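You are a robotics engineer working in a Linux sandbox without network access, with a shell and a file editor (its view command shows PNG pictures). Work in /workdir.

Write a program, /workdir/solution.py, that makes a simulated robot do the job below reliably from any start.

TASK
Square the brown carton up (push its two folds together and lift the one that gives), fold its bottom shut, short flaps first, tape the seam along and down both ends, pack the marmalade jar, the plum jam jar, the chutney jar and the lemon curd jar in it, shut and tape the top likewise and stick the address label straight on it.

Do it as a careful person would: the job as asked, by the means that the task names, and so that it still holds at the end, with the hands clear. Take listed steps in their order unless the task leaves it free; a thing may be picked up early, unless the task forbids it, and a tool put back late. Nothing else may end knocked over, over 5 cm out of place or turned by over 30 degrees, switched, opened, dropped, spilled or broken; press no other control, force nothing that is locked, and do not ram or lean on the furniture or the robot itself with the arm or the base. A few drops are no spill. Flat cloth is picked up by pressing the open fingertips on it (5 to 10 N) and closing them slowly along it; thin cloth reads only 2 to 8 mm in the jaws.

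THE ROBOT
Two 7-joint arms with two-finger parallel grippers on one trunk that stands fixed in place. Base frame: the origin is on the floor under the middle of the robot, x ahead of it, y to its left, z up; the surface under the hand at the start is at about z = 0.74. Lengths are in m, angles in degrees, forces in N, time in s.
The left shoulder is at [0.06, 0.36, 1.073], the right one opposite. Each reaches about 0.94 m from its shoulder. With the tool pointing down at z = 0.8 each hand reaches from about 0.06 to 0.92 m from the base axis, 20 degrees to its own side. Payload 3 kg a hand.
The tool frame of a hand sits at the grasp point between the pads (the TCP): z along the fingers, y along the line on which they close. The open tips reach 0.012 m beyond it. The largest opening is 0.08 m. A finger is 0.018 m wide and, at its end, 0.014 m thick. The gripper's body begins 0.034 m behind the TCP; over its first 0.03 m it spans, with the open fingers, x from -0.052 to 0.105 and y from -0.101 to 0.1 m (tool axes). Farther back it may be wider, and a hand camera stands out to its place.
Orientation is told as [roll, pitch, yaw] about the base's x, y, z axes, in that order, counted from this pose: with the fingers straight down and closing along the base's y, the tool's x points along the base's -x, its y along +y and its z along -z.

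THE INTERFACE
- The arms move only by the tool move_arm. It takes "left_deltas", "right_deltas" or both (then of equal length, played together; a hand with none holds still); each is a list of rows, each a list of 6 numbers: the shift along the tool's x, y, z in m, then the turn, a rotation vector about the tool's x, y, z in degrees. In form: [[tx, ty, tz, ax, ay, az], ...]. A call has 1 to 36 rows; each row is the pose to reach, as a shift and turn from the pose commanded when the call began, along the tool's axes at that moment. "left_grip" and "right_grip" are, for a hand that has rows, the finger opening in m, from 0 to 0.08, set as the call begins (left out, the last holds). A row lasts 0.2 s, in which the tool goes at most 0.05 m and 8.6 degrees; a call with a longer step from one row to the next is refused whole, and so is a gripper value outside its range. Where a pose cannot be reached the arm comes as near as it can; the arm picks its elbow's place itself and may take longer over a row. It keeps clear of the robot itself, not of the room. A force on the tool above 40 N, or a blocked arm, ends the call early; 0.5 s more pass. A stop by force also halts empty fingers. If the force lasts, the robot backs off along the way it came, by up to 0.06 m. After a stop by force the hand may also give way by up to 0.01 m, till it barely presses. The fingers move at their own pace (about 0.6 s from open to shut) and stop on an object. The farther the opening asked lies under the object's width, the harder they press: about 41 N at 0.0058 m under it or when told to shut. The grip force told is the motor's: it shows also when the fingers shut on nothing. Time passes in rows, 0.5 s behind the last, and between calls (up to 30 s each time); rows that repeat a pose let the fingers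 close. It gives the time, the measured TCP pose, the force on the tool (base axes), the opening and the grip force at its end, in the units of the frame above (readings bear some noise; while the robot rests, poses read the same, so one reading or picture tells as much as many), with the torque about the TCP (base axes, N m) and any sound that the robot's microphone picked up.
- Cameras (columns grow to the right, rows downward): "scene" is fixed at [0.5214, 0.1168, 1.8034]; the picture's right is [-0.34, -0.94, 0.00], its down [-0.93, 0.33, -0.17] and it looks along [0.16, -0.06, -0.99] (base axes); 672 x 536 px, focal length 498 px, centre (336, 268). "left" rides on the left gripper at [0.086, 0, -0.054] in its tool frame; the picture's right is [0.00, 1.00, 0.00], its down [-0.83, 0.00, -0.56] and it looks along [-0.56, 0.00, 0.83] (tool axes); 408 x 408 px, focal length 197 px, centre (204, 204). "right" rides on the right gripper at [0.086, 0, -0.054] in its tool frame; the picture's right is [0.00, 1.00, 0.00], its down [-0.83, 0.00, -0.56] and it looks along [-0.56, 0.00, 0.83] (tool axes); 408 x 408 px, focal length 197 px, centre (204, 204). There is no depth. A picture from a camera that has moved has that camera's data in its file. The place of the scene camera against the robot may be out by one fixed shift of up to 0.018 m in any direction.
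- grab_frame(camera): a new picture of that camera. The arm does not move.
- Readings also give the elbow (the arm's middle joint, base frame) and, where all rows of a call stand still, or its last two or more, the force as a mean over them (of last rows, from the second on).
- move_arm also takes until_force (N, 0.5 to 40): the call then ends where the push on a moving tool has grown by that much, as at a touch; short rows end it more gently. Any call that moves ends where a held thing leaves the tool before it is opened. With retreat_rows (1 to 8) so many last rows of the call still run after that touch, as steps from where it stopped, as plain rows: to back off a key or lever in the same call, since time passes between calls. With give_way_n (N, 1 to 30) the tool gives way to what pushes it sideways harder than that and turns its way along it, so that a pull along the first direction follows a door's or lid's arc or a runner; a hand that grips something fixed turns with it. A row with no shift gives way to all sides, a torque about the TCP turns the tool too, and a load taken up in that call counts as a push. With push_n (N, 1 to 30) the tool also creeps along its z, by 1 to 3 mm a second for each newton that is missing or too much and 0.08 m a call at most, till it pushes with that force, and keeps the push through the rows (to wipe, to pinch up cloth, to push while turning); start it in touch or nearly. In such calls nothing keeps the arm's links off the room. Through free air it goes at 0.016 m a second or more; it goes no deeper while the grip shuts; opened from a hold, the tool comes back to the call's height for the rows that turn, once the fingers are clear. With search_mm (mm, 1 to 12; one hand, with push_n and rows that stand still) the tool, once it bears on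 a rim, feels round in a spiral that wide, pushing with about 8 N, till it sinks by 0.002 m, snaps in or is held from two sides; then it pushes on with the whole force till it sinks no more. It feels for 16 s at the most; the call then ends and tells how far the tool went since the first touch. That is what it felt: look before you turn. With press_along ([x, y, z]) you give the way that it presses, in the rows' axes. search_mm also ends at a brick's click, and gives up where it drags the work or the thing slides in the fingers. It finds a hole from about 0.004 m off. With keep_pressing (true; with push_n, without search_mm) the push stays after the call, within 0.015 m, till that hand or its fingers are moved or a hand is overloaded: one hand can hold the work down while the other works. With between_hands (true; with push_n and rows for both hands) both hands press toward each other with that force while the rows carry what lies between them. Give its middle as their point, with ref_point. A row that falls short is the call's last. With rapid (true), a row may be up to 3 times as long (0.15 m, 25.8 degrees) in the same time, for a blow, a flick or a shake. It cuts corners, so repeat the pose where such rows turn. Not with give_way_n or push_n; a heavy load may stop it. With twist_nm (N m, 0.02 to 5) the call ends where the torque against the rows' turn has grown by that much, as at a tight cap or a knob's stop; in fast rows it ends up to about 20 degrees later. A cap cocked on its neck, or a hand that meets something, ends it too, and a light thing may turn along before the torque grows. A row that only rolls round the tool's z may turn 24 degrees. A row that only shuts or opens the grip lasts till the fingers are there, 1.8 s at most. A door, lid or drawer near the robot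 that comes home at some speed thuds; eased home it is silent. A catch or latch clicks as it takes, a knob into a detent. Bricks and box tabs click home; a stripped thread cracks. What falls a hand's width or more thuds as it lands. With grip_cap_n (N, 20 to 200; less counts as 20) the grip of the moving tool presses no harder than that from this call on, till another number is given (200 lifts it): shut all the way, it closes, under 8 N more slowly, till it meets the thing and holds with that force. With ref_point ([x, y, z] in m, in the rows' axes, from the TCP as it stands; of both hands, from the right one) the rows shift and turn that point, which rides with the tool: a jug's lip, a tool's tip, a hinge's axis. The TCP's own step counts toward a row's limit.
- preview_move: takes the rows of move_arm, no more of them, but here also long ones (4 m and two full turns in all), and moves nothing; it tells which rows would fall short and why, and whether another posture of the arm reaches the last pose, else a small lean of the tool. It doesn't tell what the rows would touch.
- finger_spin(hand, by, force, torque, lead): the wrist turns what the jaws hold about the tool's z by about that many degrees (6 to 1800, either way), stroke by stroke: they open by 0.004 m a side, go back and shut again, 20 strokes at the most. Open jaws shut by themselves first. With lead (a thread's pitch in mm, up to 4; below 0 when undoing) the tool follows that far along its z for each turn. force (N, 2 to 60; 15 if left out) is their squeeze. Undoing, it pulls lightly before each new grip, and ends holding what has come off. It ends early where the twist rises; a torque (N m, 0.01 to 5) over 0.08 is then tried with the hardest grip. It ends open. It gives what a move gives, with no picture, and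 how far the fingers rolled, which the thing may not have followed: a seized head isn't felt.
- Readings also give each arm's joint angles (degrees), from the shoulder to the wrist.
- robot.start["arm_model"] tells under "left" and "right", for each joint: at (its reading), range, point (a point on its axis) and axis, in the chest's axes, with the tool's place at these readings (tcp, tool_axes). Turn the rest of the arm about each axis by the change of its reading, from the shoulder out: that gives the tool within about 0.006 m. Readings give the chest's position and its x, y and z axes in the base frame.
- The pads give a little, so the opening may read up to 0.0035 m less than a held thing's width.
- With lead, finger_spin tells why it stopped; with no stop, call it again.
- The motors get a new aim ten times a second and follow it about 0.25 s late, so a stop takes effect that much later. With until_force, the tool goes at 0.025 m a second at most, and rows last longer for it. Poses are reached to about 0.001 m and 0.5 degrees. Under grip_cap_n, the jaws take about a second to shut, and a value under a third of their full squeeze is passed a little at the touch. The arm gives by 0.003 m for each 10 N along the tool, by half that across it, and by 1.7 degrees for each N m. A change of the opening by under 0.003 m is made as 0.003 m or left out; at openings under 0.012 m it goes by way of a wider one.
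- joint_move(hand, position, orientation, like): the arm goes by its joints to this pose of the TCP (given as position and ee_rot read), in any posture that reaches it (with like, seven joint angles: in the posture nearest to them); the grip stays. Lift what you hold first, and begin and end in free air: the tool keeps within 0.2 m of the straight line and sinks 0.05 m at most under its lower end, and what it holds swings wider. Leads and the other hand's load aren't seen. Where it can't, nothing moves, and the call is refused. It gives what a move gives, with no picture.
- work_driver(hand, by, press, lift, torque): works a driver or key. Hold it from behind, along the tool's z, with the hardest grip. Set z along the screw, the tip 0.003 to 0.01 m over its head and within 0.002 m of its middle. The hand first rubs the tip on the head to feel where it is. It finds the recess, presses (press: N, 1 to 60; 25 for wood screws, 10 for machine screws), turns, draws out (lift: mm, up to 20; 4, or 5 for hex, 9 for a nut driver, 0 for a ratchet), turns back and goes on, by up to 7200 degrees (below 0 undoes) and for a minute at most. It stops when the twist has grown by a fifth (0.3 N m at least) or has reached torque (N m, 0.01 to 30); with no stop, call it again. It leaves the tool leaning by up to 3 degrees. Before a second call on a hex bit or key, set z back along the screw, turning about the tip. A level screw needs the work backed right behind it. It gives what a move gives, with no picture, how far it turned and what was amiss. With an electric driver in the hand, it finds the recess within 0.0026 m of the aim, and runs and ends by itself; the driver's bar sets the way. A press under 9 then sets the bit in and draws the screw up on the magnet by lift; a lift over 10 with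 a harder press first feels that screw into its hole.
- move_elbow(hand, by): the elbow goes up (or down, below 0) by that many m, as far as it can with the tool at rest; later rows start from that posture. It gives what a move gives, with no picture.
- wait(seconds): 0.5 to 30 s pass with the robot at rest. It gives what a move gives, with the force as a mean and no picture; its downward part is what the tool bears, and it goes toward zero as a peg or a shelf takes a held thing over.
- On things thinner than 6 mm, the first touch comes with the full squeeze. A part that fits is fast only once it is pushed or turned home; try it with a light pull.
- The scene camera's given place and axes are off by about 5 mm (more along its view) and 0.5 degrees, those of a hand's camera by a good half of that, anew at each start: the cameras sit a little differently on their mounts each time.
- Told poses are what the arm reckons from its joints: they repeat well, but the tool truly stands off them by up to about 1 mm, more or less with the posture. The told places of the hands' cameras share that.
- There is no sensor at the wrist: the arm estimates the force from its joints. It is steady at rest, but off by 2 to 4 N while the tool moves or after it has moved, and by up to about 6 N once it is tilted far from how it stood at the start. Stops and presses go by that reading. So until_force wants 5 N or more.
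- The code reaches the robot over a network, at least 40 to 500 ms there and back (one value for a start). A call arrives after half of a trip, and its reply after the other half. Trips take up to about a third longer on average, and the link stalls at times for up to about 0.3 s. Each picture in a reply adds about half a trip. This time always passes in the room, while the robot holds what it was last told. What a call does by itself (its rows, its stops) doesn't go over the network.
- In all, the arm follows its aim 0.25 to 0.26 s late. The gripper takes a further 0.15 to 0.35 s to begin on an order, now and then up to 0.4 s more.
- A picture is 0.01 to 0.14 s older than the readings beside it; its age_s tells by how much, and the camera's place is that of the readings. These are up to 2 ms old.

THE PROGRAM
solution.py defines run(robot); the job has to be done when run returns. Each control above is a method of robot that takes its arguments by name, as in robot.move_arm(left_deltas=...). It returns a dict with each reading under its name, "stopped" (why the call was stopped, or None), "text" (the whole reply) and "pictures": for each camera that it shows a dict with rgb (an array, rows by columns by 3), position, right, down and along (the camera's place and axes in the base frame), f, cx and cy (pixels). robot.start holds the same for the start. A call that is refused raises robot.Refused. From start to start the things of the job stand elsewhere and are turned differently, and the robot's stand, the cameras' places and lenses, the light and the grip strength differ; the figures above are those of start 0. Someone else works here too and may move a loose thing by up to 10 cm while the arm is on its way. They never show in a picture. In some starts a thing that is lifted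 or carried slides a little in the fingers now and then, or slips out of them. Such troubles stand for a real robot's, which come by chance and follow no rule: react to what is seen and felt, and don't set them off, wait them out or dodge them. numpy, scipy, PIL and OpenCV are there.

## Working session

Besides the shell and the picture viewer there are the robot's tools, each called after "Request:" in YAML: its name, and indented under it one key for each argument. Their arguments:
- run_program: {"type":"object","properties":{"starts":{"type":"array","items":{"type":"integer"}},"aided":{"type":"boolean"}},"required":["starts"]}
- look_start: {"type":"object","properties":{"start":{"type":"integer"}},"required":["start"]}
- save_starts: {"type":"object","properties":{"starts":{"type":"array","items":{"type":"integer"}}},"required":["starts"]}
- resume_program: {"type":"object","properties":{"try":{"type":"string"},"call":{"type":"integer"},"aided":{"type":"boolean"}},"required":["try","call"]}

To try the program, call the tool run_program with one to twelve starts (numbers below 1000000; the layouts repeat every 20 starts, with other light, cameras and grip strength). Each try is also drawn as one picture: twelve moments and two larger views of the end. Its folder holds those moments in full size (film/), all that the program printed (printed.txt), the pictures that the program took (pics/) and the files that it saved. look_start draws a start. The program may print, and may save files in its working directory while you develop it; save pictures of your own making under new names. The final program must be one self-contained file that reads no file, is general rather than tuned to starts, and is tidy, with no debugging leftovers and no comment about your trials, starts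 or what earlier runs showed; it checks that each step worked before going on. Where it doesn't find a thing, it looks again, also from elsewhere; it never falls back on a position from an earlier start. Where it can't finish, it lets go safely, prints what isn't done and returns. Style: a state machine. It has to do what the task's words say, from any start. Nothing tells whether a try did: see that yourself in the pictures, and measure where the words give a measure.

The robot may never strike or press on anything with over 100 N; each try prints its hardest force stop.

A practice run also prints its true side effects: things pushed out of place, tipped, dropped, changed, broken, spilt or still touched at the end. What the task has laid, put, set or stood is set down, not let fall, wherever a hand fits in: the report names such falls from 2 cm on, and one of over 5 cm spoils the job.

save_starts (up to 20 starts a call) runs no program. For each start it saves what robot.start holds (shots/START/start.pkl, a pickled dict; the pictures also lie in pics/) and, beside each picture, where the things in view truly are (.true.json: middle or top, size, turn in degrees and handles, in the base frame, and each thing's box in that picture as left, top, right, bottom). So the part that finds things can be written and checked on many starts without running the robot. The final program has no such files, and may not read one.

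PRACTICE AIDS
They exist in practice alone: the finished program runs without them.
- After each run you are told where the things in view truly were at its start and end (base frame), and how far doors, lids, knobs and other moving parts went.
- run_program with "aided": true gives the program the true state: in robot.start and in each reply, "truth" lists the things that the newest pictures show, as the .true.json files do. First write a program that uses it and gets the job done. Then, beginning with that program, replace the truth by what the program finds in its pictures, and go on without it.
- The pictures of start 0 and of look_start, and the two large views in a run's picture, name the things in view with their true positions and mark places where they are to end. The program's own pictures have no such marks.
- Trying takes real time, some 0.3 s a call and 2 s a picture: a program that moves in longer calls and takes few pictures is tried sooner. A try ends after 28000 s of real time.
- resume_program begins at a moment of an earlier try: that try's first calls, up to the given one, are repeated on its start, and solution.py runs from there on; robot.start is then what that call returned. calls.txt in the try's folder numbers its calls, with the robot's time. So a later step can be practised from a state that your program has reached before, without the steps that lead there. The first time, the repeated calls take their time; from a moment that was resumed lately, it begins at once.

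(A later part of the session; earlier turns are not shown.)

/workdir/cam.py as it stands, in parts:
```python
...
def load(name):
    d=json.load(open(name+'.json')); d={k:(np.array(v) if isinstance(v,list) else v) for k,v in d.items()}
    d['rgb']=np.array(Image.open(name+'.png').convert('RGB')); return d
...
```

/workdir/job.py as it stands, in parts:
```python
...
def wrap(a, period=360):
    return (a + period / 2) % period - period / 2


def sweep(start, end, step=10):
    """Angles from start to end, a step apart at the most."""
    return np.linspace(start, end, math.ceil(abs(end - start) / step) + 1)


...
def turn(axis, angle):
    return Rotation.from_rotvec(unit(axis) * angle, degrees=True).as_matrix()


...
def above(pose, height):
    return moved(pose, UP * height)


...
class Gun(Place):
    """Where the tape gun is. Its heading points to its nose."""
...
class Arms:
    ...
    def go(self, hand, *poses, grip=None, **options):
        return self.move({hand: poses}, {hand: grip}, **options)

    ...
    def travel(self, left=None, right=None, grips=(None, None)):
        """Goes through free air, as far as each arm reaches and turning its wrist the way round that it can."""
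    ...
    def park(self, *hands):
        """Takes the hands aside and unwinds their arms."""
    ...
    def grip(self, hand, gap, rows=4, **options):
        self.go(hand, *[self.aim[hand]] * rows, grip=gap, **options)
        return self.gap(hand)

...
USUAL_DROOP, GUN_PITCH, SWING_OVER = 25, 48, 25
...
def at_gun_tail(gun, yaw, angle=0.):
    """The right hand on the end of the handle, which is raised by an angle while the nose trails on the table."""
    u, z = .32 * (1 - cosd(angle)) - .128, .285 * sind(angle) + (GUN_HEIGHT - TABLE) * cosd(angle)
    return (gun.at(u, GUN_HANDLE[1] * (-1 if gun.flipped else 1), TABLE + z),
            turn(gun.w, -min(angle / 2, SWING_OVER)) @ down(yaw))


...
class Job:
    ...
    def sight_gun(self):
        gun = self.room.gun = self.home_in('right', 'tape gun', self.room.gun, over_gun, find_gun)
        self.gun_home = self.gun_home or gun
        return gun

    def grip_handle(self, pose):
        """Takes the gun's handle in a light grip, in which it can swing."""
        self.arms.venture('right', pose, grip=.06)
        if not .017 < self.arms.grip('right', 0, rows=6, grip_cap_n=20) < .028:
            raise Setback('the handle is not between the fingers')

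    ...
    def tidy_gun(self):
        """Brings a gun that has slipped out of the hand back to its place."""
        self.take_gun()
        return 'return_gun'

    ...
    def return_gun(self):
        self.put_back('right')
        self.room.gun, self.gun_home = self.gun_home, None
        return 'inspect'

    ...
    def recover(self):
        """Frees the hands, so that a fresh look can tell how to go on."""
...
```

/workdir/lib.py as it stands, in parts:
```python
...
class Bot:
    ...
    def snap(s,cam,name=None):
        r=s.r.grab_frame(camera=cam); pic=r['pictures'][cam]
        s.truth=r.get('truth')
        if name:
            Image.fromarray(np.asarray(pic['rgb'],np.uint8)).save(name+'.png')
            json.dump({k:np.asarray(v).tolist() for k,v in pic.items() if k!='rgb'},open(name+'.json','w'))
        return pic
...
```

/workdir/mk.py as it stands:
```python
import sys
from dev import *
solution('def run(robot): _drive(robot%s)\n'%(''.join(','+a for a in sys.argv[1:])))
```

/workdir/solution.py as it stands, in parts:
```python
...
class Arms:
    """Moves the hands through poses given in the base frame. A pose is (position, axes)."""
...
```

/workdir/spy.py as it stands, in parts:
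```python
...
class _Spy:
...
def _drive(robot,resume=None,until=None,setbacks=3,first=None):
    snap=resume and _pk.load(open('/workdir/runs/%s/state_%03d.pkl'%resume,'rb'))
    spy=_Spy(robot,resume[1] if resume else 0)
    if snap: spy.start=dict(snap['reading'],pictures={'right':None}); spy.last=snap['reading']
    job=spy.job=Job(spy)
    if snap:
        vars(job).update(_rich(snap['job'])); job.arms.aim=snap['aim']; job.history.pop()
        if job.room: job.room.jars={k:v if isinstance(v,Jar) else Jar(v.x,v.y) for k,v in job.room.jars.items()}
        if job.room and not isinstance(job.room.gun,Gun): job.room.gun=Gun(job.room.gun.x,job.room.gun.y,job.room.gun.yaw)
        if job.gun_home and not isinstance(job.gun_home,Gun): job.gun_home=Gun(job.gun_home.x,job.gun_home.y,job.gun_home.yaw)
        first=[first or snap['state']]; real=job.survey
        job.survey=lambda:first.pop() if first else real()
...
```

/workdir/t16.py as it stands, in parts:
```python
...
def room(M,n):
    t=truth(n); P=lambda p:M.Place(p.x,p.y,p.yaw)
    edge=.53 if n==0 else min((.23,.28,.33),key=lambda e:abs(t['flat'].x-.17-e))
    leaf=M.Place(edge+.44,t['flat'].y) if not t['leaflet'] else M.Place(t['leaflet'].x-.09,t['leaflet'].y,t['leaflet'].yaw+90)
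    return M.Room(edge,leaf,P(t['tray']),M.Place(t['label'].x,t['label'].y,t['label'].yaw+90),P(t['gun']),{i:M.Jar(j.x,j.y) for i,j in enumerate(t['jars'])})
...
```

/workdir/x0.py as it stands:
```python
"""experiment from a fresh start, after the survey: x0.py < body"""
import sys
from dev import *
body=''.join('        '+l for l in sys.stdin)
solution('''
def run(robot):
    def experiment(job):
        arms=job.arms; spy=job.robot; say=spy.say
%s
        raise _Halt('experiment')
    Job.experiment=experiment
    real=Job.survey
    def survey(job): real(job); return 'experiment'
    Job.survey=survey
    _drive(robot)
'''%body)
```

```bash
cd /workdir && ls runs | tail -15; ls runs/079_start318 | head; cat runs/079_start318/printed.txt; sed -n 105,135p runs/079_start318/calls.txt | cut -c1-220; cat t19.py
```

```text
078_start225
078_start226
078_start228
079_start300
079_start303
079_start306
079_start309
079_start312
079_start313
079_start314
079_start315
079_start316
079_start317
079_start318
079_start319
calls.txt
film
film.png
pics
printed.txt
solution.py
lay_tape: stopped in row 9 (right hand): the held thing left the tool; the commanded pose is now the measured one
tidy_gun: the tape gun is not to be found
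tidy_gun: the tape gun is not to be found
take_gun: the tape gun is not to be found
take_gun: the tape gun is not to be found
take_gun: the tape gun is not to be found
take_gun: the tape gun is not to be found
take_gun: the tape gun is not to be found
take_gun: the tape gun is not to be found
take_gun: the tape gun is not to be found
take_gun: the tape gun is not to be found
take_gun: the tape gun is not to be found
take_gun: the tape gun is not to be found
Not done: shut and tape its top, stick the label on
105 242.6 s move_arm
106 246.6 s move_arm
107 250.6 s move_arm
108 252.6 s move_arm
109 255.8 s move_arm
110 258.1 s move_arm
111 259.5 s move_arm
112 260.7 s move_arm
113 261.9 s move_arm
114 262.6 s move_arm
115 264.2 s move_arm
116 265.6 s move_arm
117 267.2 s move_arm
118 271.0 s move_arm
119 272.4 s joint_move
120 276.2 s move_arm
121 276.3 s grab_frame
122 276.5 s grab_frame
123 279.6 s move_arm
124 279.7 s grab_frame
125 291.7 s move_arm
126 291.8 s grab_frame
127 302.1 s move_arm
128 303.3 s move_arm
129 304.1 s move_arm
130 305.1 s move_arm
131 306.5 s move_arm
132 307.3 s move_arm
133 311.2 s move_arm
134 312.0 s joint_move
135 315.8 s move_arm
from dev import *
from t14 import PP
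import time
PLATE=[(-.041,.031),(-.041,-.023),(.065,-.025),(.149,.048),(.142,.058),(.1,.047)]
def arc(r): return [(.038+r*cosd(a),-.009+r*sind(a)) for a in range(0,360,18) if -.009+r*sind(a)<-.026]
def mk():
    s=Shape().patch(oblong(-.153,-.045,.005,.028),.777,'red')
    for a,b in pairwise(PLATE+PLATE[:1]): s.line(vec(*a,.795),vec(*b,.795))
    s.patch(arc(.037),.792,'red')
    for a,b in pairwise(arc(.054)): s.border(vec(*a,.792),vec(*b,.792),'tape',.006*unit(np.cross(UP,vec(*b,0)-vec(*a,0))),.5)
    return s
pics=[PP('079_start318',n,.08) for n in ('154_right','157_right','171_right','174_right','343_right','345_right')]
d='065_start15'; ns=[n for n in shots(d) if 112<n<150 and rec(d,n)['cam']=='right']; print(ns)
pics+=[P(d,n) for n in ns[:4]]+[PP('079_start318',n,.08) for n in ('004_right','084_right')]
S=mk(); ims=[]
for p in pics:
    near=Place(.43,-.55,10)
    t=time.time(); a=locate([p],S,near,.3,180)
    print('flipped (%.3f %.3f %.0f) q%.2f v%.0f'%(a[0].x,a[0].y,a[0].yaw,a[1],agreement([p],S,a[0])[1]),'%.0fs'%(time.time()-t))
    ims.append(draw(p,(S,a[0])))
sheet(ims,4)
```

```bash
cd /workdir && cat src/f_poses.py src/g_room.py
```

```text
# ---------------------------------------------------------------- where the hands go
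# Functions for both hands give the left and the right hand's pose.

FRONT_TIP, BACK_PAD = (.009, 0, .012), (-.009, 0, .005)
GUN_HEIGHT, GUN_HANDLE, GUN_ROLLER = .769, vec(-.048, -.0165, 0), vec(.142, -.05, 0)
USUAL_DROOP, GUN_PITCH, SWING_OVER = 25, 48, 25
STRADDLE, STAND_OFF = .06, .03
SLOTS = [(.041, -.033), (.041, .033), (-.041, -.033), (-.041, .033)]


def end_views(place, height):
    """Both cameras looking down at the carton from beyond its ends."""
    place = replace(place, yaw=np.clip(place.yaw, -130, -70))
    return [(place.at(side * .12, z=height), down(place.yaw + 90 + 90 * side)) for side in SIDES]


def beside_folds(carton, inward, left_height, right_height):
    """Shut fingers at the two folds of the flat or barely opened carton."""
    place, half = carton.place, (LENGTH + WIDTH * cosd(carton.skew)) / 2 - inward
    right_height += WIDTH * max(0, sind(carton.skew) - sind(8))
    return [tip_at(place.at(-half, z=TABLE + left_height), leaning(place.u, 5, place.u), FRONT_TIP),
            tip_at(place.at(half, z=TABLE + right_height), leaning(place.u, 4, place.u), BACK_PAD)]


def on_folds(place, skew, tilt, squeeze):
    """Shut fingers on the two folds of the lying carton, whose left fold is lifted by a tilt."""
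    u, opened = place.u, min(1, skew / 60)
    base = LENGTH * (u * cosd(tilt) - UP * sind(tilt))
    span = base + WIDTH * (u * cosd(skew - tilt) + UP * sind(skew - tilt))
    left, along = place.at(-span @ u / 2, z=TABLE + .0045 - base[2]), unit(span)
    return [tip_at(left + along * (squeeze / 2 - .002 * opened) - UP * .001,
                   leaning(u, max(5, skew - tilt - 27), u), FRONT_TIP),
            tip_at(left + span - along * (squeeze / 2 - .003 * opened),
                   leaning(u, max(4, math.degrees(math.asin(along[2]))), u), BACK_PAD)]


def tipping(carton, goal, angle):
    """The left hand pinching the upper flap of the lying carton and tipping it up by an angle."""
    share, bend = min(angle / 70, 1), np.interp(angle, [0, 28], [12, 0])
    place = carton.place.toward(goal, share)
    far, height = WALL + (CARD if carton.sealed else FLAP), WIDTH * sind(carton.skew) + .005
    lift = np.interp(angle, [0, 30, 70, 90], [.006, .02, .02, .007])
    pivot = place.at(WIDTH / 2 * cosd(carton.skew) - .05, far - (far + height / 2) * share, TABLE + lift)
    pinch = -place.w * (far + WALL + .06 * cosd(bend)) + UP * (height + .06 * sind(bend))
    ahead, aside, _ = carton.place.at(0, -.11) - SHOULDER['left']
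    pointing = heading(place.yaw + 90 - np.clip(carton.place.yaw + 70 - math.degrees(math.atan2(aside, ahead)), 5, 40))
    return (pivot + turn(place.u, -angle) @ pinch,
            turn(place.u, -max(angle, 28)) @ tool_axes(pointing, np.cross(UP, pointing)))


def before_tipping(carton):
    """The left hand just short of the upper flap of the lying carton."""
    pinch = tipping(carton, carton.place, 0)
    return moved(pinch, -.055 * unit(pinch[1][:, 2] * (1, 1, 0)) + UP * .01)


def tumbling(place, angle, gap, lift=0.):
    """Shut fingertips on both end walls of the bottom-up carton, rolling it away by an angle."""
    u, half_height, half_width = place.u, WALL + FLAP / 2, WIDTH / 2 + CARD / 2
    middle = place.at(z=TABLE + half_height * cosd(angle) + half_width * sind(angle) + lift)
    spot = middle + turn(u, -angle) @ (UP * (half_height - .02) - place.w * (half_width - .02))
    return [tip_at(spot + side * u * (END + gap), turn(u, 65 - angle) @ tool_axes(-side * u, UP), (0, 0, .012))
            for side in SIDES]


def behind_flap(hinge, outward, angle, face, radius, thickness):
    """The middle of a fingertip that holds a flap at an angle; the finger's face leans out by face."""
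    def along(a):
        return UP * cosd(a) - outward * sind(a)
    if angle < -face:
        return hinge + FLAP * along(angle) - (FLAP - radius) * along(-face) + thickness * along(-face - 90)
    return hinge + radius * along(angle) + thickness * along(angle - 90)


def short_opening(angle):
    """The hands are shut under a short flap that hangs outward, where room is scarce, and open after that."""
    return OPEN if angle > -25 else 0


def folding_short(carton, angle, gap=0.):
    """The inner finger of each hand behind a short flap."""
    lean = np.interp(angle, [-40, 30, 130, 165], [13, 20, 20, 13])
    radius = np.interp(angle, [0, 90, 120, 165], [.058, .042, .04, .028])
    poses = []
    for side in SIDES:
        outward = side * carton.place.u
        point = behind_flap(carton.top + outward * .104 - UP * .004, outward, angle, lean - 11, radius, .009)
        finger = (0, side * (.007 + short_opening(angle) / 2), .005)
        poses.append(tip_at(point + outward * gap, leaning(-outward, lean, -carton.place.w), finger))
    return poses


def folding_long(carton, angle, gap=0., right_shift=0.):
    """Shut fingers behind the long flaps, the left hand at the near one."""
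    lean, radius = np.interp(angle, [-40, 30], [30, 42]), np.interp(angle, [0, 90], [.058, .048])
    poses = []
    for side, shift in zip(SIDES, (0, right_shift)):
        outward = side * carton.place.w
        point = behind_flap(carton.place.at(shift, side * WIDTH / 2, carton.rim), outward, angle, lean, radius, .011)
        poses.append(tip_at(point + outward * gap, leaning(-outward, lean, outward), (0, 0, .004)))
    return poses


def spreading(carton, long, angle):
    """Shut fingers inside the long or the short flaps, holding them at an angle."""
    across, half, drop, lean = (carton.place.w, .074, 0, 22) if long else (carton.place.u, .104, .004, 15)
    return [tip_at(carton.top - UP * drop + outward * (half - .06 * sind(angle) - .012 * cosd(angle))
                   + UP * (.06 * cosd(angle) - .012 * sind(angle)), leaning(-outward, lean, outward), (0, 0, .004))
            for outward in (-across, across)]


def holding_short(carton, height):
    """The open right hand with one finger on each short flap."""
    return carton.place.at(0, .046, carton.rim + height), leaning(-carton.place.w, 17, carton.place.w)


def straddling(carton, height, w=0.):
    """The left hand at the left end with one finger on each long flap."""
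    return tip_at(carton.place.at(-.078, w, carton.rim + .002 + height),
                  leaning(carton.place.u, 28, -carton.place.u), FRONT_TIP)


def straddling_near(carton, angle):
    """The straddling hand with its near finger behind the near flap."""
    return straddling(carton, .045 * cosd(angle) + .002 * sind(angle),
                      (STRADDLE - WIDTH) / 2 + .045 * sind(angle) - .002 * cosd(angle))


def gripping_gun(handle, gun_axes, droop):
    """The right hand on the gun, whose nose has sunk about the pads by a droop."""
    return handle, gun_axes @ turn(vec(0, 1, 0), -droop) @ DOWNWARD


def gun_at_rest(place):
    return gripping_gun(place.at(*GUN_HANDLE[:2], GUN_HEIGHT), turn(UP, place.yaw), 0)


def over_gun(gun):
    """The right hand looking at the gun."""
    return (gun.at(z=1.), down(wrap(gun.yaw, 180))) if gun.askew else above(gun_at_rest(gun), .14)


def at_gun_tail(gun, yaw, angle=0.):
    """The right hand on the end of the handle, which is raised by an angle while the nose trails on the table."""
    u, z = .32 * (1 - cosd(angle)) - .128, .285 * sind(angle) + (GUN_HEIGHT - TABLE) * cosd(angle)
    return (gun.at(u, GUN_HANDLE[1] * (-1 if gun.flipped else 1), TABLE + z),
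            turn(gun.w, -min(angle / 2, SWING_OVER)) @ down(yaw))


def taping(carton, u, z, pitch, droop):
    """The gun upright over the seam, with its roller's axis at u and z from the middle of the top."""
    nose = -carton.place.u * cosd(pitch) - UP * sind(pitch)
    axes = tool_axes(carton.place.w, nose)
    return gripping_gun(carton.place.at(u, 0, carton.rim + z) + axes @ (GUN_HANDLE - GUN_ROLLER), axes, droop)


def across_jar(jar, height=0.):
    """The left hand across a lying jar, leaning over its lid."""
    return jar.at(.01, z=JAR_AXIS + .002 + height), leaning(-jar.u, 20, jar.u)


def righting_jar(place):
    """The left hand that took a lying jar, leaning so that the jar stands."""
    return place.at(z=JAR_TOP - .014), leaning(heading(-120), 63, UP)


def pinching(point, yaw, pitch=50):
    """Fingers pointing along a heading and downward, closing on something level."""
    return point, leaning(heading(yaw), pitch, heading(yaw + 90))


def label_spot(carton):
    return carton.place.shifted(w=.03)


def lowering_label(carton, height):
    """The left hand at a height over the top, with the hanging label's far end over its place."""
    back = np.interp(height, [.03, .05, .07, .084], [.102, .095, .084, .073])
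    return pinching(label_spot(carton).at(.055 - back, z=carton.rim + .002 + height), carton.place.yaw)


def dabbing(carton, u, w, height):
    """The shut right hand at a height over a point of the label."""
    return label_spot(carton).at(u, w, carton.rim + .0155 + height), leaning(-carton.place.u, 10, carton.place.u)


# ---------------------------------------------------------------- room to work in

HAND_HULL = np.array([(0, y, .012) for y in (-.02, .02)]
                     + [(x, y, z) for x in (-.02, .02) for y in np.linspace(-.1, .1, 9) for z in (-.036, -.11)]
                     + [(-.052, 0, -.045), (.075, 0, -.05), (.108, 0, -.05), (.108, 0, -.08)]
                     + [(x, y, -.21) for x in (-.05, .05) for y in (-.05, .05)])
OPEN_FINGERS = grid((-.009, .009), (-.053, -.034, .034, .053), .012).reshape(-1, 3)


def hull_of(poses):
    return np.vstack([point + HAND_HULL @ axes.T for point, axes in poses])


@dataclass(frozen=True)
class Block:
    """Something to keep clear of: a box with rounded corners, which may slope away along its u."""
    place: Place
    half_u: float
    half_w: float
    top: float
    rounding: float = .02
    slope: float = 0.

    def distance(self, points):
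        u, w, z = np.moveaxis((points - self.place.at()) @ turn(UP, self.place.yaw), -1, 0)
        beyond = abs(u - self.slope * z) - self.half_u, abs(w) - self.half_w
        return np.maximum(np.hypot(*np.maximum(np.add(beyond, self.rounding), 0)) - self.rounding, z + TABLE - self.top)


def outline(carton):
    """Points round the room that the carton takes up on the table."""
    place, steps = carton.place, np.linspace(-1, 1, 17)
    if not carton.standing:
        half_u, half_w = (LENGTH + WIDTH * cosd(carton.skew)) / 2, WALL + FLAP
        return np.array([place.at(u * half_u, w * half_w) for u in steps for w in steps if 1 in (abs(u), abs(w))])
    points = [place.at(u, w) for u, w in circle(.15)]
    if carton.sealed and not carton.tape:
        spread, z = .065, carton.rim - .04
        points += [place.at(side * (LENGTH / 2 + spread), step * WIDTH / 2, z) for side in SIDES for step in steps]
        points += [place.at(step * LENGTH / 2, side * (WIDTH / 2 + spread), z) for side in SIDES for step in steps]
    return np.array(points)


# What the hands do at each of the carton's sites, as pairs of poses, and where that is easiest.

def at_flat_site(carton):
    return [beside_folds(carton, -.008, .003, .009)]


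def at_lying_site(carton):
    folds = [] if carton.sealed else [on_folds(carton.place, 120, 28, 0), on_folds(carton.place, 56, 1, -.04)]
    rolled = [tumbling(carton.place, 90, .02)] if carton.sealed else []
    return folds + rolled + [(before_tipping(carton), None)]


def at_bench(carton):
    flaps = -70 if carton.sealed else 0
    return ([fold(carton, angle, STAND_OFF) for fold in (folding_short, folding_long) for angle in (flaps, 30)]
            + [(tipping(carton, carton.place, angle), None) for angle in (75, 90)]
            + [spreading(carton, long, -130) for long in (True, False) if carton.sealed] + at_tape_site(carton))


def at_tape_site(carton):
    return [(straddling(carton, 0), taping(carton, -.02, .014, GUN_PITCH, USUAL_DROOP)), ((carton.top, down()), None)]


def at_tumble_site(carton):
    return [tumbling(carton.place, 0, .02)]


def at_label_site(carton):
    return [(lowering_label(carton, .03), dabbing(carton, .04, 0, 0))]


EASIEST = {at_flat_site: Place(.5, -.22, -100), at_lying_site: Place(.51, -.22, -113), at_bench: Place(.47, -.22, -119),
           at_tape_site: Place(.47, -.22, -114), at_tumble_site: Place(.48, -.22, -104),
           at_label_site: Place(.47, -.22, -114)}


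@dataclass
class Room:
    """What stands round the carton."""
    edge: float
    leaflet: Place
    tray: Place
    label: Place
    gun: Gun
    jars: dict

    @property
    def feeder(self):
        return Block(self.label.shifted(.015), .072, .06, LABEL_HEIGHT)

    def blocks(self, but=None):
        """The leaflet, the feeder, the gun and the jars, but for a named one."""
        return [Block(self.leaflet.shifted(.1), .1, .215, 1.005, slope=.75), self.feeder,
                Block(self.gun.shifted(.038, .009), .054, .054, .797, .054),
                Block(self.gun.shifted(.09, -.04), .066, .024, .797),
                Block(self.gun.shifted(-.085, -.017), .07, .02, .781),
                *(Block(jar, .024, .024, JAR_TOP, .024) for name, jar in self.jars.items() if name != but)]

    def crowding(self, points):
        """By how much a standing carton at some points is too near for a hand to take the gun."""
        return .15 - Block(self.gun.shifted(*GUN_HANDLE[:2]), .03, .1, 1.).distance(points)

    def easiest(self, work):
        return replace(EASIEST[work], x=max(EASIEST[work].x, self.edge + .14))

    def way_to_jar(self, name, carton, yaw):
        """The hand round the lid of a standing jar, turned from a yaw as far as it takes to be clear of all else."""
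        blocks = self.blocks(name) + [Block(carton.place, END + FLAP, WIDTH / 2 + FLAP, carton.rim + .035, FLAP)]

        def clearance(pose):
            hull = pose[0] + np.vstack([HAND_HULL, OPEN_FINGERS]) @ pose[1].T
            return min(.004, *(block.distance(hull).min() for block in blocks))
        turns = sorted(range(-60, 61, 15), key=abs)
        return max(((self.jars[name].at(z=JAR_TOP - .003), down(yaw + by)) for by in turns), key=clearance)

    def free_spot(self, name):
        """The place on the tray with the most room for standing a fallen jar up."""
        def clearance(spot):
            hull = hull_of((across_jar(spot), righting_jar(spot)))
            return min(.025, *(block.distance(hull).min() for block in self.blocks(name)))
        places = (Jar(self.tray.x + x, self.tray.y + y, 90, True) for x in (-.02, -.04) for y in (0, .035, -.035))
        return max(places, key=clearance)

    def strain(self, carton, work, shifts=np.zeros((1, 3))):
        """How awkward some work is with the carton at its place, for each shift of it."""
        poses = [(hand, pose) for pair in work(carton) for hand, pose in zip(HANDS, pair) if pose is not None]
        hulls = np.vstack([outline(carton), hull_of(pose for _, pose in poses)])
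        blocks = self.blocks() + [Block(self.tray, .09, .09, .752)]
        clearance = np.min([block.distance(hulls + shifts[:, None]).min(1) for block in blocks], 0)
        reaches = np.array([np.linalg.norm(wrist_from_shoulder(hand, pose) + shifts, axis=1) for hand, pose in poses])
        cramped = vec(*(LEAST_REACH[hand] for hand, _ in poses))[:, None] - reaches
        middles, easiest = carton.place.at() + shifts, self.easiest(work)
        x, y, _ = middles.T
        faults = ((.015 - clearance) / .004, (reaches.max(0) - .76) / .01, cramped.max(0) / .01,
                  (self.edge + .085 - x) / .01, carton.standing * self.crowding(middles) / .004)
        return (sum(np.maximum(fault, 0) ** 2 for fault in faults)
                + ((x - easiest.x) / .04) ** 2 + ((y - easiest.y) / .07) ** 2 + ((carton.place.yaw - easiest.yaw) / 7) ** 2)

    def site(self, carton, work):
        """The place where a carton suits some work best."""
        easiest, found = self.easiest(work), []
        shifts = grid(np.arange(-.1, .15, .01), np.arange(-.14, .18, .01)).reshape(-1, 3)
        for yaw in easiest.yaw + np.arange(-32, 21, 4):
            strains = self.strain(replace(carton, place=replace(easiest, yaw=yaw)), work, shifts)
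            found.append((Place(*(easiest.at() + shifts[np.argmin(strains)])[:2], yaw), -strains.min()))
        return best_of(found)[0]

    def better_site(self, carton, work):
        """The best place for some work, if it is worth shoving the carton there."""
        site = self.site(carton, work)
        return site if self.strain(carton, work) > self.strain(replace(carton, place=site), work) + 3 else None
```

```bash
cd /workdir && ls runs | grep -E "start(18|118|218|38)$"; ls runs/065_start18/state_* | head -40 | tr '\n' ' '; python3 - <<'E'
import pickle,glob
fs=sorted(glob.glob('/workdir/runs/065_start18/state_*.pkl'))
for f in fs[:18]:
    s=pickle.load(open(f,'rb')); print(f[-7:-4],s['state'])
s=pickle.load(open(fs[14],'rb')); 
for k,v in s['job'][1].items():
    if k not in('cameras',): print(k,v)
E
```

```text
054_start118
065_start18
runs/065_start18/state_000.pkl runs/065_start18/state_004.pkl runs/065_start18/state_007.pkl runs/065_start18/state_014.pkl runs/065_start18/state_017.pkl runs/065_start18/state_024.pkl runs/065_start18/state_027.pkl runs/065_start18/state_036.pkl runs/065_start18/state_039.pkl runs/065_start18/state_048.pkl runs/065_start18/state_051.pkl runs/065_start18/state_056.pkl runs/065_start18/state_059.pkl runs/065_start18/state_064.pkl runs/065_start18/state_067.pkl runs/065_start18/state_072.pkl runs/065_start18/state_079.pkl runs/065_start18/state_093.pkl runs/065_start18/state_095.pkl runs/065_start18/state_103.pkl runs/065_start18/state_105.pkl runs/065_start18/state_110.pkl runs/065_start18/state_122.pkl runs/065_start18/state_124.pkl runs/065_start18/state_132.pkl runs/065_start18/state_135.pkl runs/065_start18/state_142.pkl runs/065_start18/state_145.pkl runs/065_start18/state_153.pkl runs/065_start18/state_156.pkl runs/065_start18/state_165.pkl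 runs/065_start18/state_168.pkl runs/065_start18/state_171.pkl runs/065_start18/state_174.pkl runs/065_start18/state_177.pkl runs/065_start18/state_180.pkl runs/065_start18/state_192.pkl runs/065_start18/state_195.pkl runs/065_start18/state_207.pkl runs/065_start18/state_210.pkl 000 survey
004 inspect
007 shove
014 inspect
017 shove
024 inspect
027 square
036 inspect
039 stand
048 inspect
051 fold_short
056 inspect
059 fold_long
064 inspect
067 hold_down
072 take_gun
079 lay_tape
093 inspect
room ('Room', [('raw', np.float64(0.23400000000000007)), ('Place', [np.float64(0.6913999999999999), np.float64(-0.202), np.float64(-0.6279578752547844)]), ('Place', [np.float64(0.361), np.float64(0.1274), np.float64(42.656712918613)]), ('Place', [np.float64(0.546), np.float64(0.10039999999999999), np.float64(-8.213249701624477)]), ('Place', [np.float64(0.42940000000000006), np.float64(-0.5194), np.float64(13.417786876066463)]), ('dict', {'marmalade': ('Place', [np.float64(0.3026000000000001), np.float64(0.13000000000000017), np.float64(0.0)]), 'plum jam': ('Place', [np.float64(0.35800000000000015), np.float64(0.07000000000000013), np.float64(0.0)]), 'chutney': ('Place', [np.float64(0.36260000000000014), np.float64(0.18540000000000023), np.float64(0.0)]), 'lemon curd': ('Place', [np.float64(0.4176000000000002), np.float64(0.12500000000000017), np.float64(0.0)])})])
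carton ('Carton', [('Place', [np.float64(0.4671999999999999), np.float64(-0.2239999999999999), np.float64(-121.51817950810994)]), ('raw', True), ('raw', False), ('raw', np.float64(86.8)), ('raw', (np.float64(44.0), np.float64(45.0), np.float64(88.0), np.float64(88.0))), ('raw', ())])
goal ('raw', None)
guesses ('list', [('Carton', [('Place', [np.float64(0.4671999999999999), np.float64(-0.2239999999999999), np.float64(-121.51817950810994)]), ('raw', True), ('raw', False), ('raw', np.float64(86.8)), ('raw', (np.float64(44.0), np.float64(45.0), np.float64(88.0), np.float64(88.0))), ('raw', ())])])
history ('list', [('raw', ('survey', 0)), ('raw', ('inspect', 0)), ('raw', ('shove', 0)), ('raw', ('inspect', 0)), ('raw', ('shove', 0)), ('raw', ('inspect', 0)), ('raw', ('square', 0)), ('raw', ('inspect', 0)), ('raw', ('stand', 0)), ('raw', ('inspect', 0)), ('raw', ('fold_short', 1)), ('raw', ('inspect', 1)), ('raw', ('fold_long', 1)), ('raw', ('inspect', 1)), ('raw', ('hold_down', 1))])
stage ('raw', 1)
loads ('dict', {})
has_label ('raw', False)
droop ('raw', 25)
gun_home ('raw', None)
free_slots ('list', [('raw', (0.041, -0.033)), ('raw', (0.041, 0.033)), ('raw', (-0.041, -0.033)), ('raw', (-0.041, 0.033))])
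```

```bash
cd /workdir && python3 - <<'E'
import pickle
s=pickle.load(open('runs/065_start18/state_103.pkl','rb'))
print(s['state']); j=s['job'][1]
for k in('carton','guesses','loads','gun_home','stage'): print(k,j[k])
s=pickle.load(open('runs/065_start18/state_122.pkl','rb'))
print(s['state']); j=s['job'][1]
for k in('carton','guesses','loads','gun_home','stage'): print(k,j[k])
j['loads']=('dict',{}); j['cameras']=('dict',{})
s['reading']=None; s['aim']=None
pickle.dump(s,open('runs/079_start318/state_120.pkl','wb'))
t=open('spy.py').read()
t=t.replace("    spy=_Spy(robot,resume[1] if resume else 0)\n","    if snap and snap['reading'] is None: snap['reading']=robot.start; snap['aim']=Arms(robot).aim\n    spy=_Spy(robot,resume[1] if resume else 0)\n")
open('spy.py','w').write(t)
E
python3 mk.py setbacks=2 "resume=('079_start318',120)" "until=lambda n,j:n=='tumble'"; tail -2 solution.py
```

```text
inspect
carton ('Carton', [('Place', [np.float64(0.4661999999999999), np.float64(-0.22359999999999988), np.float64(-121.77369535519507)]), ('raw', True), ('raw', False), ('raw', np.float64(87.6)), ('raw', (90, 90, 90, 90)), ('raw', (1,))])
guesses ('list', [('Carton', [('Place', [np.float64(0.4699999999999999), np.float64(-0.2199999999999999), np.int64(-114)]), ('raw', True), ('raw', False), ('raw', np.float64(87.6)), ('raw', (90, 90, 90, 90)), ('raw', (-1,))]), ('Carton', [('Place', [np.float64(0.4661999999999999), np.float64(-0.22359999999999988), np.float64(-121.77369535519507)]), ('raw', True), ('raw', False), ('raw', np.float64(87.6)), ('raw', (90, 90, 90, 90)), ('raw', (1,))])])
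loads ('dict', {'right': ('raw', (array([ 0.38443324, -0.54777374,  0.769     ]), array([[-0.97691262, -0.21363925,  0.        ],
       [-0.21363925,  0.97691262,  0.        ],
       [ 0.        ,  0.        , -1.        ]])))})
gun_home ('Place', [np.float64(0.42780000000000007), np.float64(-0.5214), np.float64(12.33570728928691)])
stage ('raw', 1)
inspect
carton ('Carton', [('Place', [np.float64(0.4695999999999999), np.float64(-0.21659999999999988), np.float64(-111.93039504491568)]), ('raw', True), ('raw', False), ('raw', np.float64(87.6)), ('raw', (90, 90, 90, 90)), ('raw', (-1,))])
guesses ('list', [('Carton', [('Place', [np.float64(0.4695999999999999), np.float64(-0.21659999999999988), np.float64(-111.93039504491568)]), ('raw', True), ('raw', False), ('raw', np.float64(87.6)), ('raw', (90, 90, 90, 90)), ('raw', (1, -1))]), ('Carton', [('Place', [np.float64(0.4695999999999999), np.float64(-0.21659999999999988), np.float64(-111.93039504491568)]), ('raw', True), ('raw', False), ('raw', np.float64(87.6)), ('raw', (90, 90, 90, 90)), ('raw', (-1,))])])
loads ('dict', {'right': ('raw', (array([ 0.38443324, -0.54777374,  0.769     ]), array([[-0.97691262, -0.21363925,  0.        ],
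       [-0.21363925,  0.97691262,  0.        ],
       [ 0.        ,  0.        , -1.        ]])))})
gun_home ('Place', [np.float64(0.42780000000000007), np.float64(-0.5214), np.float64(12.33570728928691)])
stage ('raw', 1)
    print(' '.join(h[0] for h in job.history if h[0]!='inspect'))
def run(robot): _drive(robot,setbacks=2,resume=('079_start318',120),until=lambda n,j:n=='tumble')
```

Request:
resume_program:
  try: "079_start318"
  call: 120
  aided: true

```text
start 318: the program ran to its end; ended at 381 s after 46 calls; force stops 0; side effects: none; picture: runs/080_start318/film.png
truly, at the start (base frame, m): marmalade jar middle [0.301, 0.131, 0.771], turned -59.0 degrees; brown carton inside top [0.37, -0.18, 0.818], turned -98.0 degrees; plum jam jar middle [0.357, 0.071, 0.771], turned -50.0 degrees; chutney jar middle [0.361, 0.187, 0.771], turned -41.0 degrees; lemon curd jar middle [0.417, 0.127, 0.771], turned -32.0 degrees; address label middle [0.547, 0.102, 0.815], turned -98.0 degrees; label feeder middle [0.572, 0.099, 0.777], turned -98.0 degrees; carton leaflet middle [0.783, -0.201, 0.873], turned -91.0 degrees; red tray middle [0.359, 0.129, 0.746], turned -47.0 degrees; orange t-shirt middle [0.459, 0.464, 0.772], its own corners (two of the hem, then the upper outer ends) [[0.371, 0.456, 0.742], [0.444, 0.469, 0.741], [0.504, 0.366, 0.741], [0.4, 0.54, 0.741]], the middle of its top edge [0.546, 0.441, 0.742], 21% lying open; brown carton back top flap middle [0.482, -0.347, 0.751], turned to 0.0 degrees (shut 90.0, open 0.0); brown carton front top flap middle [0.502, -0.199, 0.742], turned to 0.0 degrees (shut 90.0, open 0.0); brown carton left top flap middle [0.503, -0.168, 0.748], turned to 0.0 degrees (shut 90.0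, open 0.0); brown carton back wall middle [0.394, -0.335, 0.751], turned to 178.0 degrees (shut 90.0, open 0.0); brown carton left wall middle [0.418, -0.157, 0.748], turned to 2.0 degrees (shut 90.0, open 0.0); brown carton right wall middle [0.39, -0.365, 0.744], turned to 2.0 degrees (shut 90.0, open 0.0)
truly, at the end (base frame, m): brown carton middle [0.551, -0.254, 0.866], turned 74.0 degrees; marmalade jar middle [0.301, 0.131, 0.771], turned -59.0 degrees; brown carton inside top [0.478, -0.232, 0.911], turned 74.0 degrees; plum jam jar middle [0.357, 0.071, 0.771], turned -50.0 degrees; chutney jar middle [0.361, 0.187, 0.771], turned -41.0 degrees; lemon curd jar middle [0.417, 0.127, 0.771], turned -32.0 degrees; address label middle [0.547, 0.102, 0.815], turned -98.0 degrees; brown carton left bottom flap middle [0.461, -0.295, 0.913], turned to 90.0 degrees (shut 90.0, open 0.0); brown carton right bottom flap middle [0.496, -0.163, 0.913], turned to 90.0 degrees (shut 90.0, open 0.0); brown carton front bottom flap middle [0.515, -0.243, 0.917], turned to 90.3 degrees (shut 90.0, open 0.0); brown carton back bottom flap middle [0.442, -0.215, 0.917], turned to 90.3 degrees (shut 90.0, open 0.0); brown carton left wall middle [0.448, -0.332, 0.866], turned to 87.4 degrees (shut 90.0, open 0.0); brown carton right wall middle [0.508, -0.126, 0.866], turned to 87.4 degrees (shut 90.0, open 0.0); brown carton back wall middle [0.406, -0.204, 0.866], turned to 92.6 degrees (shut 90.0, open 0.0); brown carton left top flap middle [0.448, -0.332, 0.782], turned to -1.1 degrees (shut 90.0, open 0.0); brown carton right top flap middle [0.508, -0.127, 0.782], turned to 1.1 degrees (shut 90.0, open 0.0)
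truly, parts that move: brown carton back top flap turns from 90 (shut) to 0 (open) degrees: 0 at the start, -2.1 to 6.9 on the way, -1.1 at the end; brown carton front top flap turns from 90 (shut) to 0 (open) degrees: 0 at the start, -1 to 3.4 on the way, 1.7 at the end; brown carton left top flap turns from 90 (shut) to 0 (open) degrees: 0 at the start, -1.1 to 0 on the way, -1.1 at the end; brown carton back wall turns from 90 (shut) to 0 (open) degrees: 178 at the start, 76.9 to 178 on the way, 92.6 at the end; brown carton left wall turns from 90 (shut) to 0 (open) degrees: 2 at the start, 2 to 103.1 on the way, 87.4 at the end; brown carton right wall turns from 90 (shut) to 0 (open) degrees: 2 at the start, 2 to 103.1 on the way, 87.4 at the end; brown carton back bottom flap turns from 90 (shut) to 0 (open) degrees: 0 at the start, -12 to 90.3 on the way, 90.3 at the end; brown carton left bottom flap turns from 90 (shut) to 0 (open) degrees: 0 at the start, 0 to 160.4 on the way, 90 at the end
halted at tumble call 166
survey shove shove square stand fold_short fold_long hold_down take_gun lay_tape turn_round hold_down lay_tape survey tidy_gun return_gun shove tumble
```

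```bash
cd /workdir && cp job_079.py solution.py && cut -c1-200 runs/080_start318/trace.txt
```

```text
== inspect call 120 t276
   121 t277.2 m L [0.514, -0.105, 1.108] F[-2.1, -1.6, 1.3] g0.0799 q[22, 19, 28, 91, -9, 73, -61] R [0.425, -0.328, 1.107] F[-1.0, 0.6, -0.2] g0.0799 q[23, -35, -16, 146, -9, 69, -55] 
  . recognise (0.4696 -0.2086 -112.7) standing skew 88 flaps [90, 90, 90, 90, 'T', 1, -1] q0.156
       true {'bottom_c': [0.471, -0.2105, 0.917], 'yaw': -113.5, 'bottom': [90, 90, 90, 90], 'top_c': [0.4705, -0.211, 0.82], 'top': [None, None, -1, 1], 'skew': 87} 0.8s
  . taped (-1, True) 0.0s
  . taped (1, True) 0.0s
== tidy_gun call 123 t277
   124 t280.6 m R [0.385, -0.548, 0.908] F[-1.0, 0.9, -3.0] g0.0799 q[-1, -14, -32, 160, -13, 32, -33] 
  . locate (0.4274 -0.5394 18.8) q0.04 0.2s
  . locate (0.4272 -0.5194 13.7) q0.07 0.0s
  . locate (0.4648 -0.5904 180.6) q0.19 6.7s
  . locate (0.4674 -0.5974 -160.3) q0.35 4.7s
  . find_gun Gun(x=np.float64(0.46740000000000004), y=np.float64(-0.5973999999999999), yaw=np.float64(-160.2559868020519), flipped=True) 11.6s
   126 t293.7 m R [0.468, -0.598, 1.0] F[-1.3, 0.2, -1.1] g0.0799 q[3, -9, -33, 138, -6, 50, -45] 
  . locate (0.4620 -0.5830 -155.0) q0.14 0.2s
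  . locate (0.4688 -0.6056 -161.9) q0.35 0.0s
  . find_gun Gun(x=np.float64(0.46880000000000005), y=np.float64(-0.6055999999999999), yaw=np.float64(-161.87910618222122), flipped=True) 0.2s
   128 t295.5 m R [0.595, -0.582, 0.888] F[1.3, 0.5, 0.1] g0.0799 q[6, 23, -28, 120, 16, 41, -52] 
   129 t301.0 m R [0.596, -0.582, 0.767] F[0.4, 1.2, -0.9] g0.0601 q[-1, 38, -20, 118, 25, 29, -58] 
   130 t304.2 m R [0.596, -0.581, 0.768] F[0.1, 1.0, -0.9] g0.0220 q[-2, 37, -20, 118, 25, 29, -58] 
   131 t308.8 m R [0.596, -0.583, 1.168] F[-0.5, 1.7, -5.0] g0.0220 q[8, 4, -32, 101, 2, 76, -42] 
   132 t310.6 m R [0.528, -0.459, 1.185] F[-0.4, 2.4, -6.1] g0.0220 q[18, -7, -20, 108, -22, 94, -50] 
   133 t313.8 m R [0.528, -0.459, 1.045] F[-0.9, 0.3, -4.9] g0.0220 q[24, -18, -41, 142, 16, 43, -77] 
   134 t320.0 m R [0.359, -0.66, 0.768] F[0.7, -0.2, -3.0] g0.0220 q[8, 31, -42, 144, 61, 23, -139] 
   135 t322.0 m R [0.359, -0.66, 0.768] F[0.9, 0.7, -1.3] g0.0601 q[8, 31, -42, 144, 60, 24, -138] 
   136 t324.4 m R [0.359, -0.66, 0.968] F[-0.8, 0.3, -1.8] g0.0601 q[71, 27, -115, 147, 33, 50, -119] 
   137 t325.7 m R [0.41, -0.599, 0.908] F[-0.8, -0.1, 0.2] g0.0799 q[67, 22, -98, 150, 35, 39, -110] 
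  . locate (0.4414 -0.5378 50.0) q0.52 0.2s
  . locate (0.4282 -0.5204 45.7) q0.17 0.0s
  . find_gun Gun(x=np.float64(0.44140000000000007), y=np.float64(-0.5378), yaw=np.float64(50.0), flipped=False) 0.2s
   139 t327.1 m R [0.423, -0.586, 0.908] F[0.0, -0.8, 0.0] g0.0799 q[68, 22, -96, 149, 36, 40, -108] 
  . locate (0.4418 -0.5374 50.1) q0.48 0.2s
  . locate (0.4300 -0.5184 45.2) q0.16 0.0s
  . find_gun Gun(x=np.float64(0.4418000000000001), y=np.float64(-0.5374), yaw=np.float64(50.10820795867795), flipped=False) 0.2s
   141 t328.4 m R [0.425, -0.585, 0.908] F[-0.2, -0.8, 0.3] g0.0799 q[68, 22, -96, 149, 36, 40, -108] 
   142 t334.6 m R [0.424, -0.584, 0.768] F[-0.7, -0.5, -1.2] g0.0601 q[22, 32, -43, 143, 61, 25, -125] 
   143 t337.6 m R [0.424, -0.584, 0.768] F[-1.1, -0.1, -1.4] g0.0220 q[22, 32, -43, 143, 62, 24, -126] 
   144 t339.8 m R [0.424, -0.585, 0.878] F[-0.7, 0.4, -5.7] g0.0220 q[55, 17, -82, 150, 33, 32, -105] 
   145 t342.0 m R [0.424, -0.586, 1.068] F[-1.0, 0.1, -4.6] g0.0220 q[87, 37, -125, 139, 32, 68, -108] 
== return_gun call 145 t342
   146 t343.8 m R [0.385, -0.548, 1.037] F[0.2, 1.6, -5.1] g0.0220 q[89, 50, -124, 149, 42, 72, -77] 
   147 t345.8 m R [0.385, -0.548, 0.878] F[0.0, 1.2, -6.0] g0.0220 q[74, 34, -95, 156, 56, 42, -82] 
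   148 t348.2 m R [0.385, -0.548, 0.779] F[-0.8, 0.5, -1.0] g0.0220 q[43, 35, -58, 151, 76, 30, -96] 
   149 t349.9 m R [0.385, -0.548, 0.772] F[-1.6, 1.1, -4.1] g0.0220 q[42, 36, -56, 151, 78, 30, -97] STOP stopped in row 6 (right hand): the force on the tool changed by as much as was asked; the comm
   150 t351.7 m R [0.385, -0.548, 0.772] F[-0.8, 1.1, 0.6] g0.0601 q[42, 36, -56, 150, 77, 30, -96] 
   151 t353.9 m R [0.386, -0.547, 0.97] F[0.2, 1.6, -1.2] g0.0601 q[89, 43, -116, 154, 45, 59, -76] 
   152 t355.3 m R [0.483, -0.551, 1.099] F[-2.5, 0.4, -1.5] g0.0601 q[79, 42, -116, 128, 38, 77, -54] 
   153 t359.1 j R [0.48, -0.55, 1.1] F[-1.6, 0.5, -1.9] g0.0601 q[3, -18, -25, 132, -9, 65, -17] 
== inspect call 153 t359
   154 t361.8 m L [0.516, -0.098, 1.107] F[-0.9, 0.1, 0.4] g0.0799 q[22, 18, 27, 92, -9, 72, -62] R [0.421, -0.319, 1.107] F[-0.1, -0.3, -0.7] g0.0799 q[23, -36, -14, 146, -9, 69, -53] 
  . recognise (0.4710 -0.2046 -112.7) standing skew 85 flaps [90, 90, 90, 90, 'T', 1, -1] q0.156
       true {'bottom_c': [0.471, -0.2105, 0.917], 'yaw': -113.5, 'bottom': [90, 90, 90, 90], 'top_c': [0.4705, -0.211, 0.82], 'top': [None, None, -1, 1], 'skew': 87} 0.5s
  . taped (-1, True) 0.0s
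  . taped (1, True) 0.0s
== shove call 156 t362
   157 t365.6 m L [0.471, -0.204, 1.051] F[-1.7, 1.6, 3.1] g0.0799 q[34, 30, 26, 82, -13, 71, -33] R [0.481, -0.55, 1.1] F[-0.2, -0.1, -0.8] g0.0799 q[2, -18, -24, 132, -8, 65, -18] 
   158 t367.1 m L [0.472, -0.204, 0.951] F[-2.4, -1.4, 1.4] g0.0799 q[34, 36, 24, 89, -16, 59, -32] 
   159 t368.3 m L [0.471, -0.204, 0.936] F[-3.1, -0.5, 2.7] g0.0799 q[35, 37, 24, 89, -16, 58, -32] 
   160 t370.1 m L [0.472, -0.204, 0.931] F[-2.6, 0.9, 2.0] g0.0799 q[35, 37, 24, 89, -17, 57, -31] STOP stopped in row 6 (left hand): the force on the tool changed by as much as was asked; the command
   161 t371.5 m L [0.472, -0.204, 0.931] F[-2.8, 2.9, 11.6] g0.0799 q[35, 37, 24, 90, -17, 57, -31] 
   162 t375.7 m L [0.479, -0.222, 0.931] F[-2.9, -3.8, 10.9] g0.0799 q[38, 40, 22, 84, -16, 59, -23] 
   163 t377.7 m L [0.479, -0.22, 1.004] F[-2.6, -1.8, 3.2] g0.0799 q[37, 36, 23, 80, -14, 68, -24] 
== inspect call 163 t378
   164 t380.3 m L [0.509, -0.104, 1.107] F[-2.2, -0.9, 2.0] g0.0799 q[23, 18, 26, 92, -8, 72, -53] R [0.451, -0.336, 1.108] F[0.8, -1.1, -0.1] g0.0799 q[22, -30, -16, 142, -9, 68, -65] 
  . recognise (0.4776 -0.2226 -105.7) standing skew 85 flaps [90, 90, 90, 90, 'T', 1, -1] q0.138
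       true {'bottom_c': [0.4785, -0.229, 0.917], 'yaw': -106.3, 'bottom': [90, 90, 90, 90], 'top_c': [0.478, -0.229, 0.82], 'top': [None, None, -1, 1], 'skew': 87} 0.7s
  . taped (-1, True) 0.0s
  . taped (1, True) 0.0s
== tumble call 166 t380
```

View /workdir/runs/080_start318/film.png

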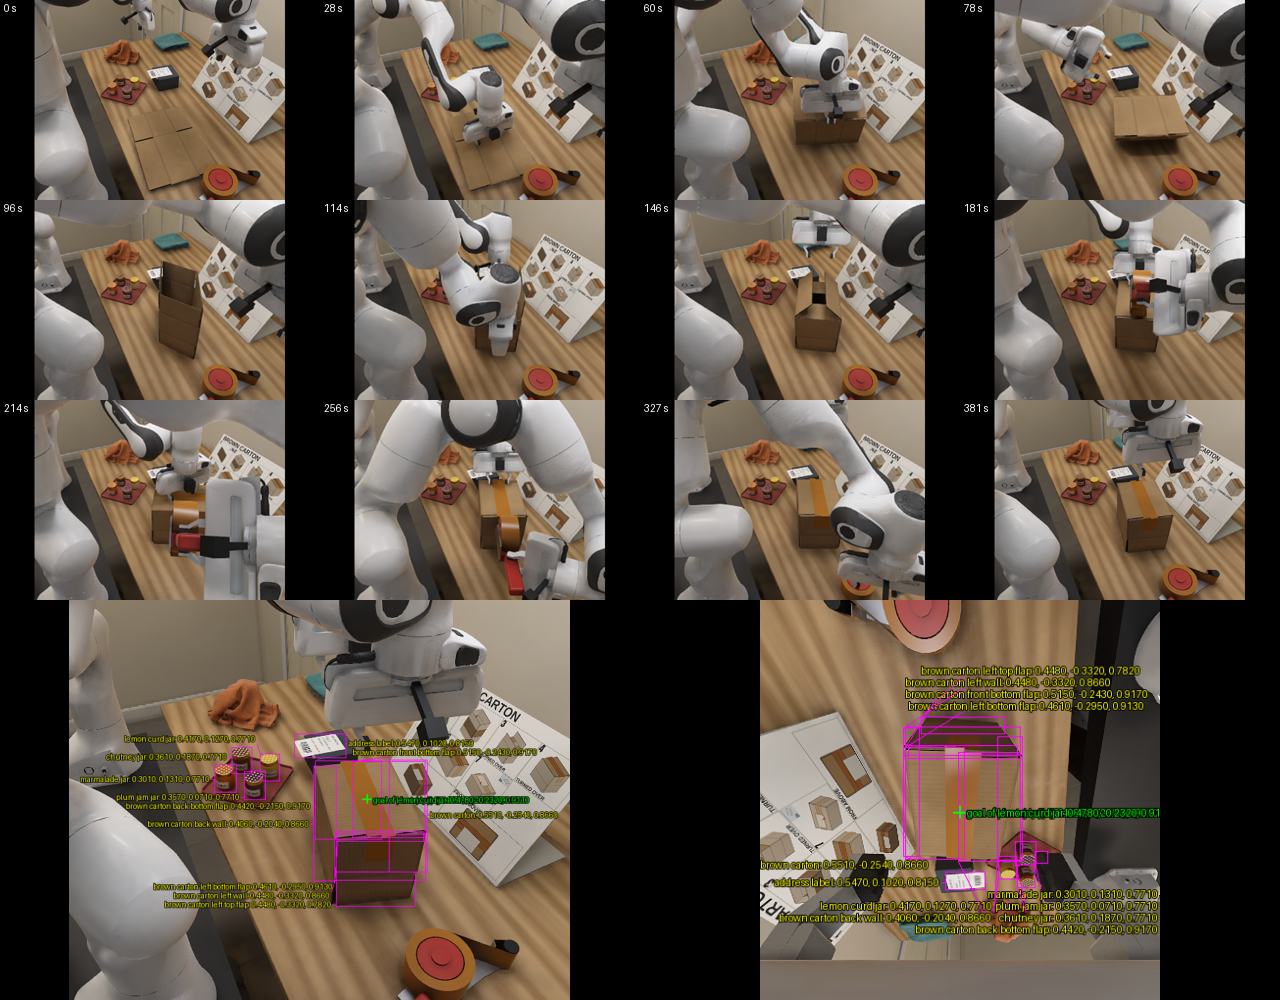

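```bash
cd /workdir && python3 x0.py <<'E'
job.carton=job.guesses[0]
def lay(goal):
    gun=job.sight_gun(); yaw=wrap(gun.yaw,180)
    arms.travel(right=above(at_gun_tail(gun,yaw),.12))
    job.grip_handle(at_gun_tail(gun,yaw))
    arms.go('right',above(at_gun_tail(gun,yaw),.4),step=.02)
    yaw=goal.yaw-180*(((abs(gun.yaw-yaw)>90)!=gun.flipped)!=goal.flipped)
    point,axes=above(at_gun_tail(goal,yaw,80),.16)
    arms.travel(right=(point,turn(goal.w,2*SWING_OVER)@axes))
    arms.go('right',(arms.aim['right'][0],axes),above(at_gun_tail(goal,yaw,80),.02))
    arms.go('right',*(at_gun_tail(goal,yaw,a) for a in sweep(75,0,3)))
    arms.grip('right',.06)
    arms.go('right',above(arms.aim['right'],.2)); arms.park('right')
    job.room.gun=goal
home=job.sight_gun(); say('home',home,'edge',job.room.edge)
for case in ([(70,True)],[(135,True)],[(-125,False),(-20,True)],[(-120,False)]):
    say('#### case',case)
    try:
        for H,f in case: lay(Gun(max(home.x,.47),home.y-.08,H,f))
    except (Setback,spy.Refused) as e: say('SETUP FAILED',e); print('setup',case,e); job.recover(); 
    job.room.gun=home; job.gun_home=home
    for k in range(2):
        try:
            job.tidy_gun(); job.return_gun(); print(case,'ok'); break
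        except (Setback,spy.Refused) as e: print(case,e); job.recover()
    job.gun_home=home
E
python3 - <<'E'
import pickle,glob
for f in sorted(glob.glob('/workdir/runs/06[45]_start*/state_004.pkl')):
    s=pickle.load(open(f,'rb')); r=s['job'][1]['room'][1]
    print(f.split('/')[-2],'edge %.2f'%r[0][1],'gun',[round(float(v),2) for v in r[4][1]])
E
```

```text
064_start0 edge 0.53 gun [0.72, -0.52, 7.25]
064_start1 edge 0.33 gun [0.54, -0.5, 6.82]
064_start11 edge 0.23 gun [0.45, -0.54, -12.77]
064_start12 edge 0.23 gun [0.44, -0.52, 16.01]
064_start2 edge 0.28 gun [0.47, -0.62, 18.61]
064_start5 edge 0.33 gun [0.54, -0.53, 4.0]
064_start6 edge 0.23 gun [0.44, -0.53, 11.69]
065_start10 edge 0.23 gun [0.44, -0.53, 18.4]
065_start13 edge 0.33 gun [0.55, -0.4, 1.73]
065_start14 edge 0.28 gun [0.5, -0.52, 2.81]
065_start15 edge 0.23 gun [0.44, -0.53, 11.9]
065_start16 edge 0.23 gun [0.42, -0.65, 14.61]
065_start17 edge 0.23 gun [0.46, -0.62, 8.33]
065_start18 edge 0.23 gun [0.43, -0.52, 13.42]
065_start19 edge 0.28 gun [0.47, -0.57, 0.22]
065_start4 edge 0.33 gun [0.56, -0.63, -6.49]
065_start7 edge 0.28 gun [0.47, -0.61, 15.37]
065_start8 edge 0.28 gun [0.49, -0.52, -10.82]
065_start9 edge 0.23 gun [0.44, -0.58, 9.96]
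```

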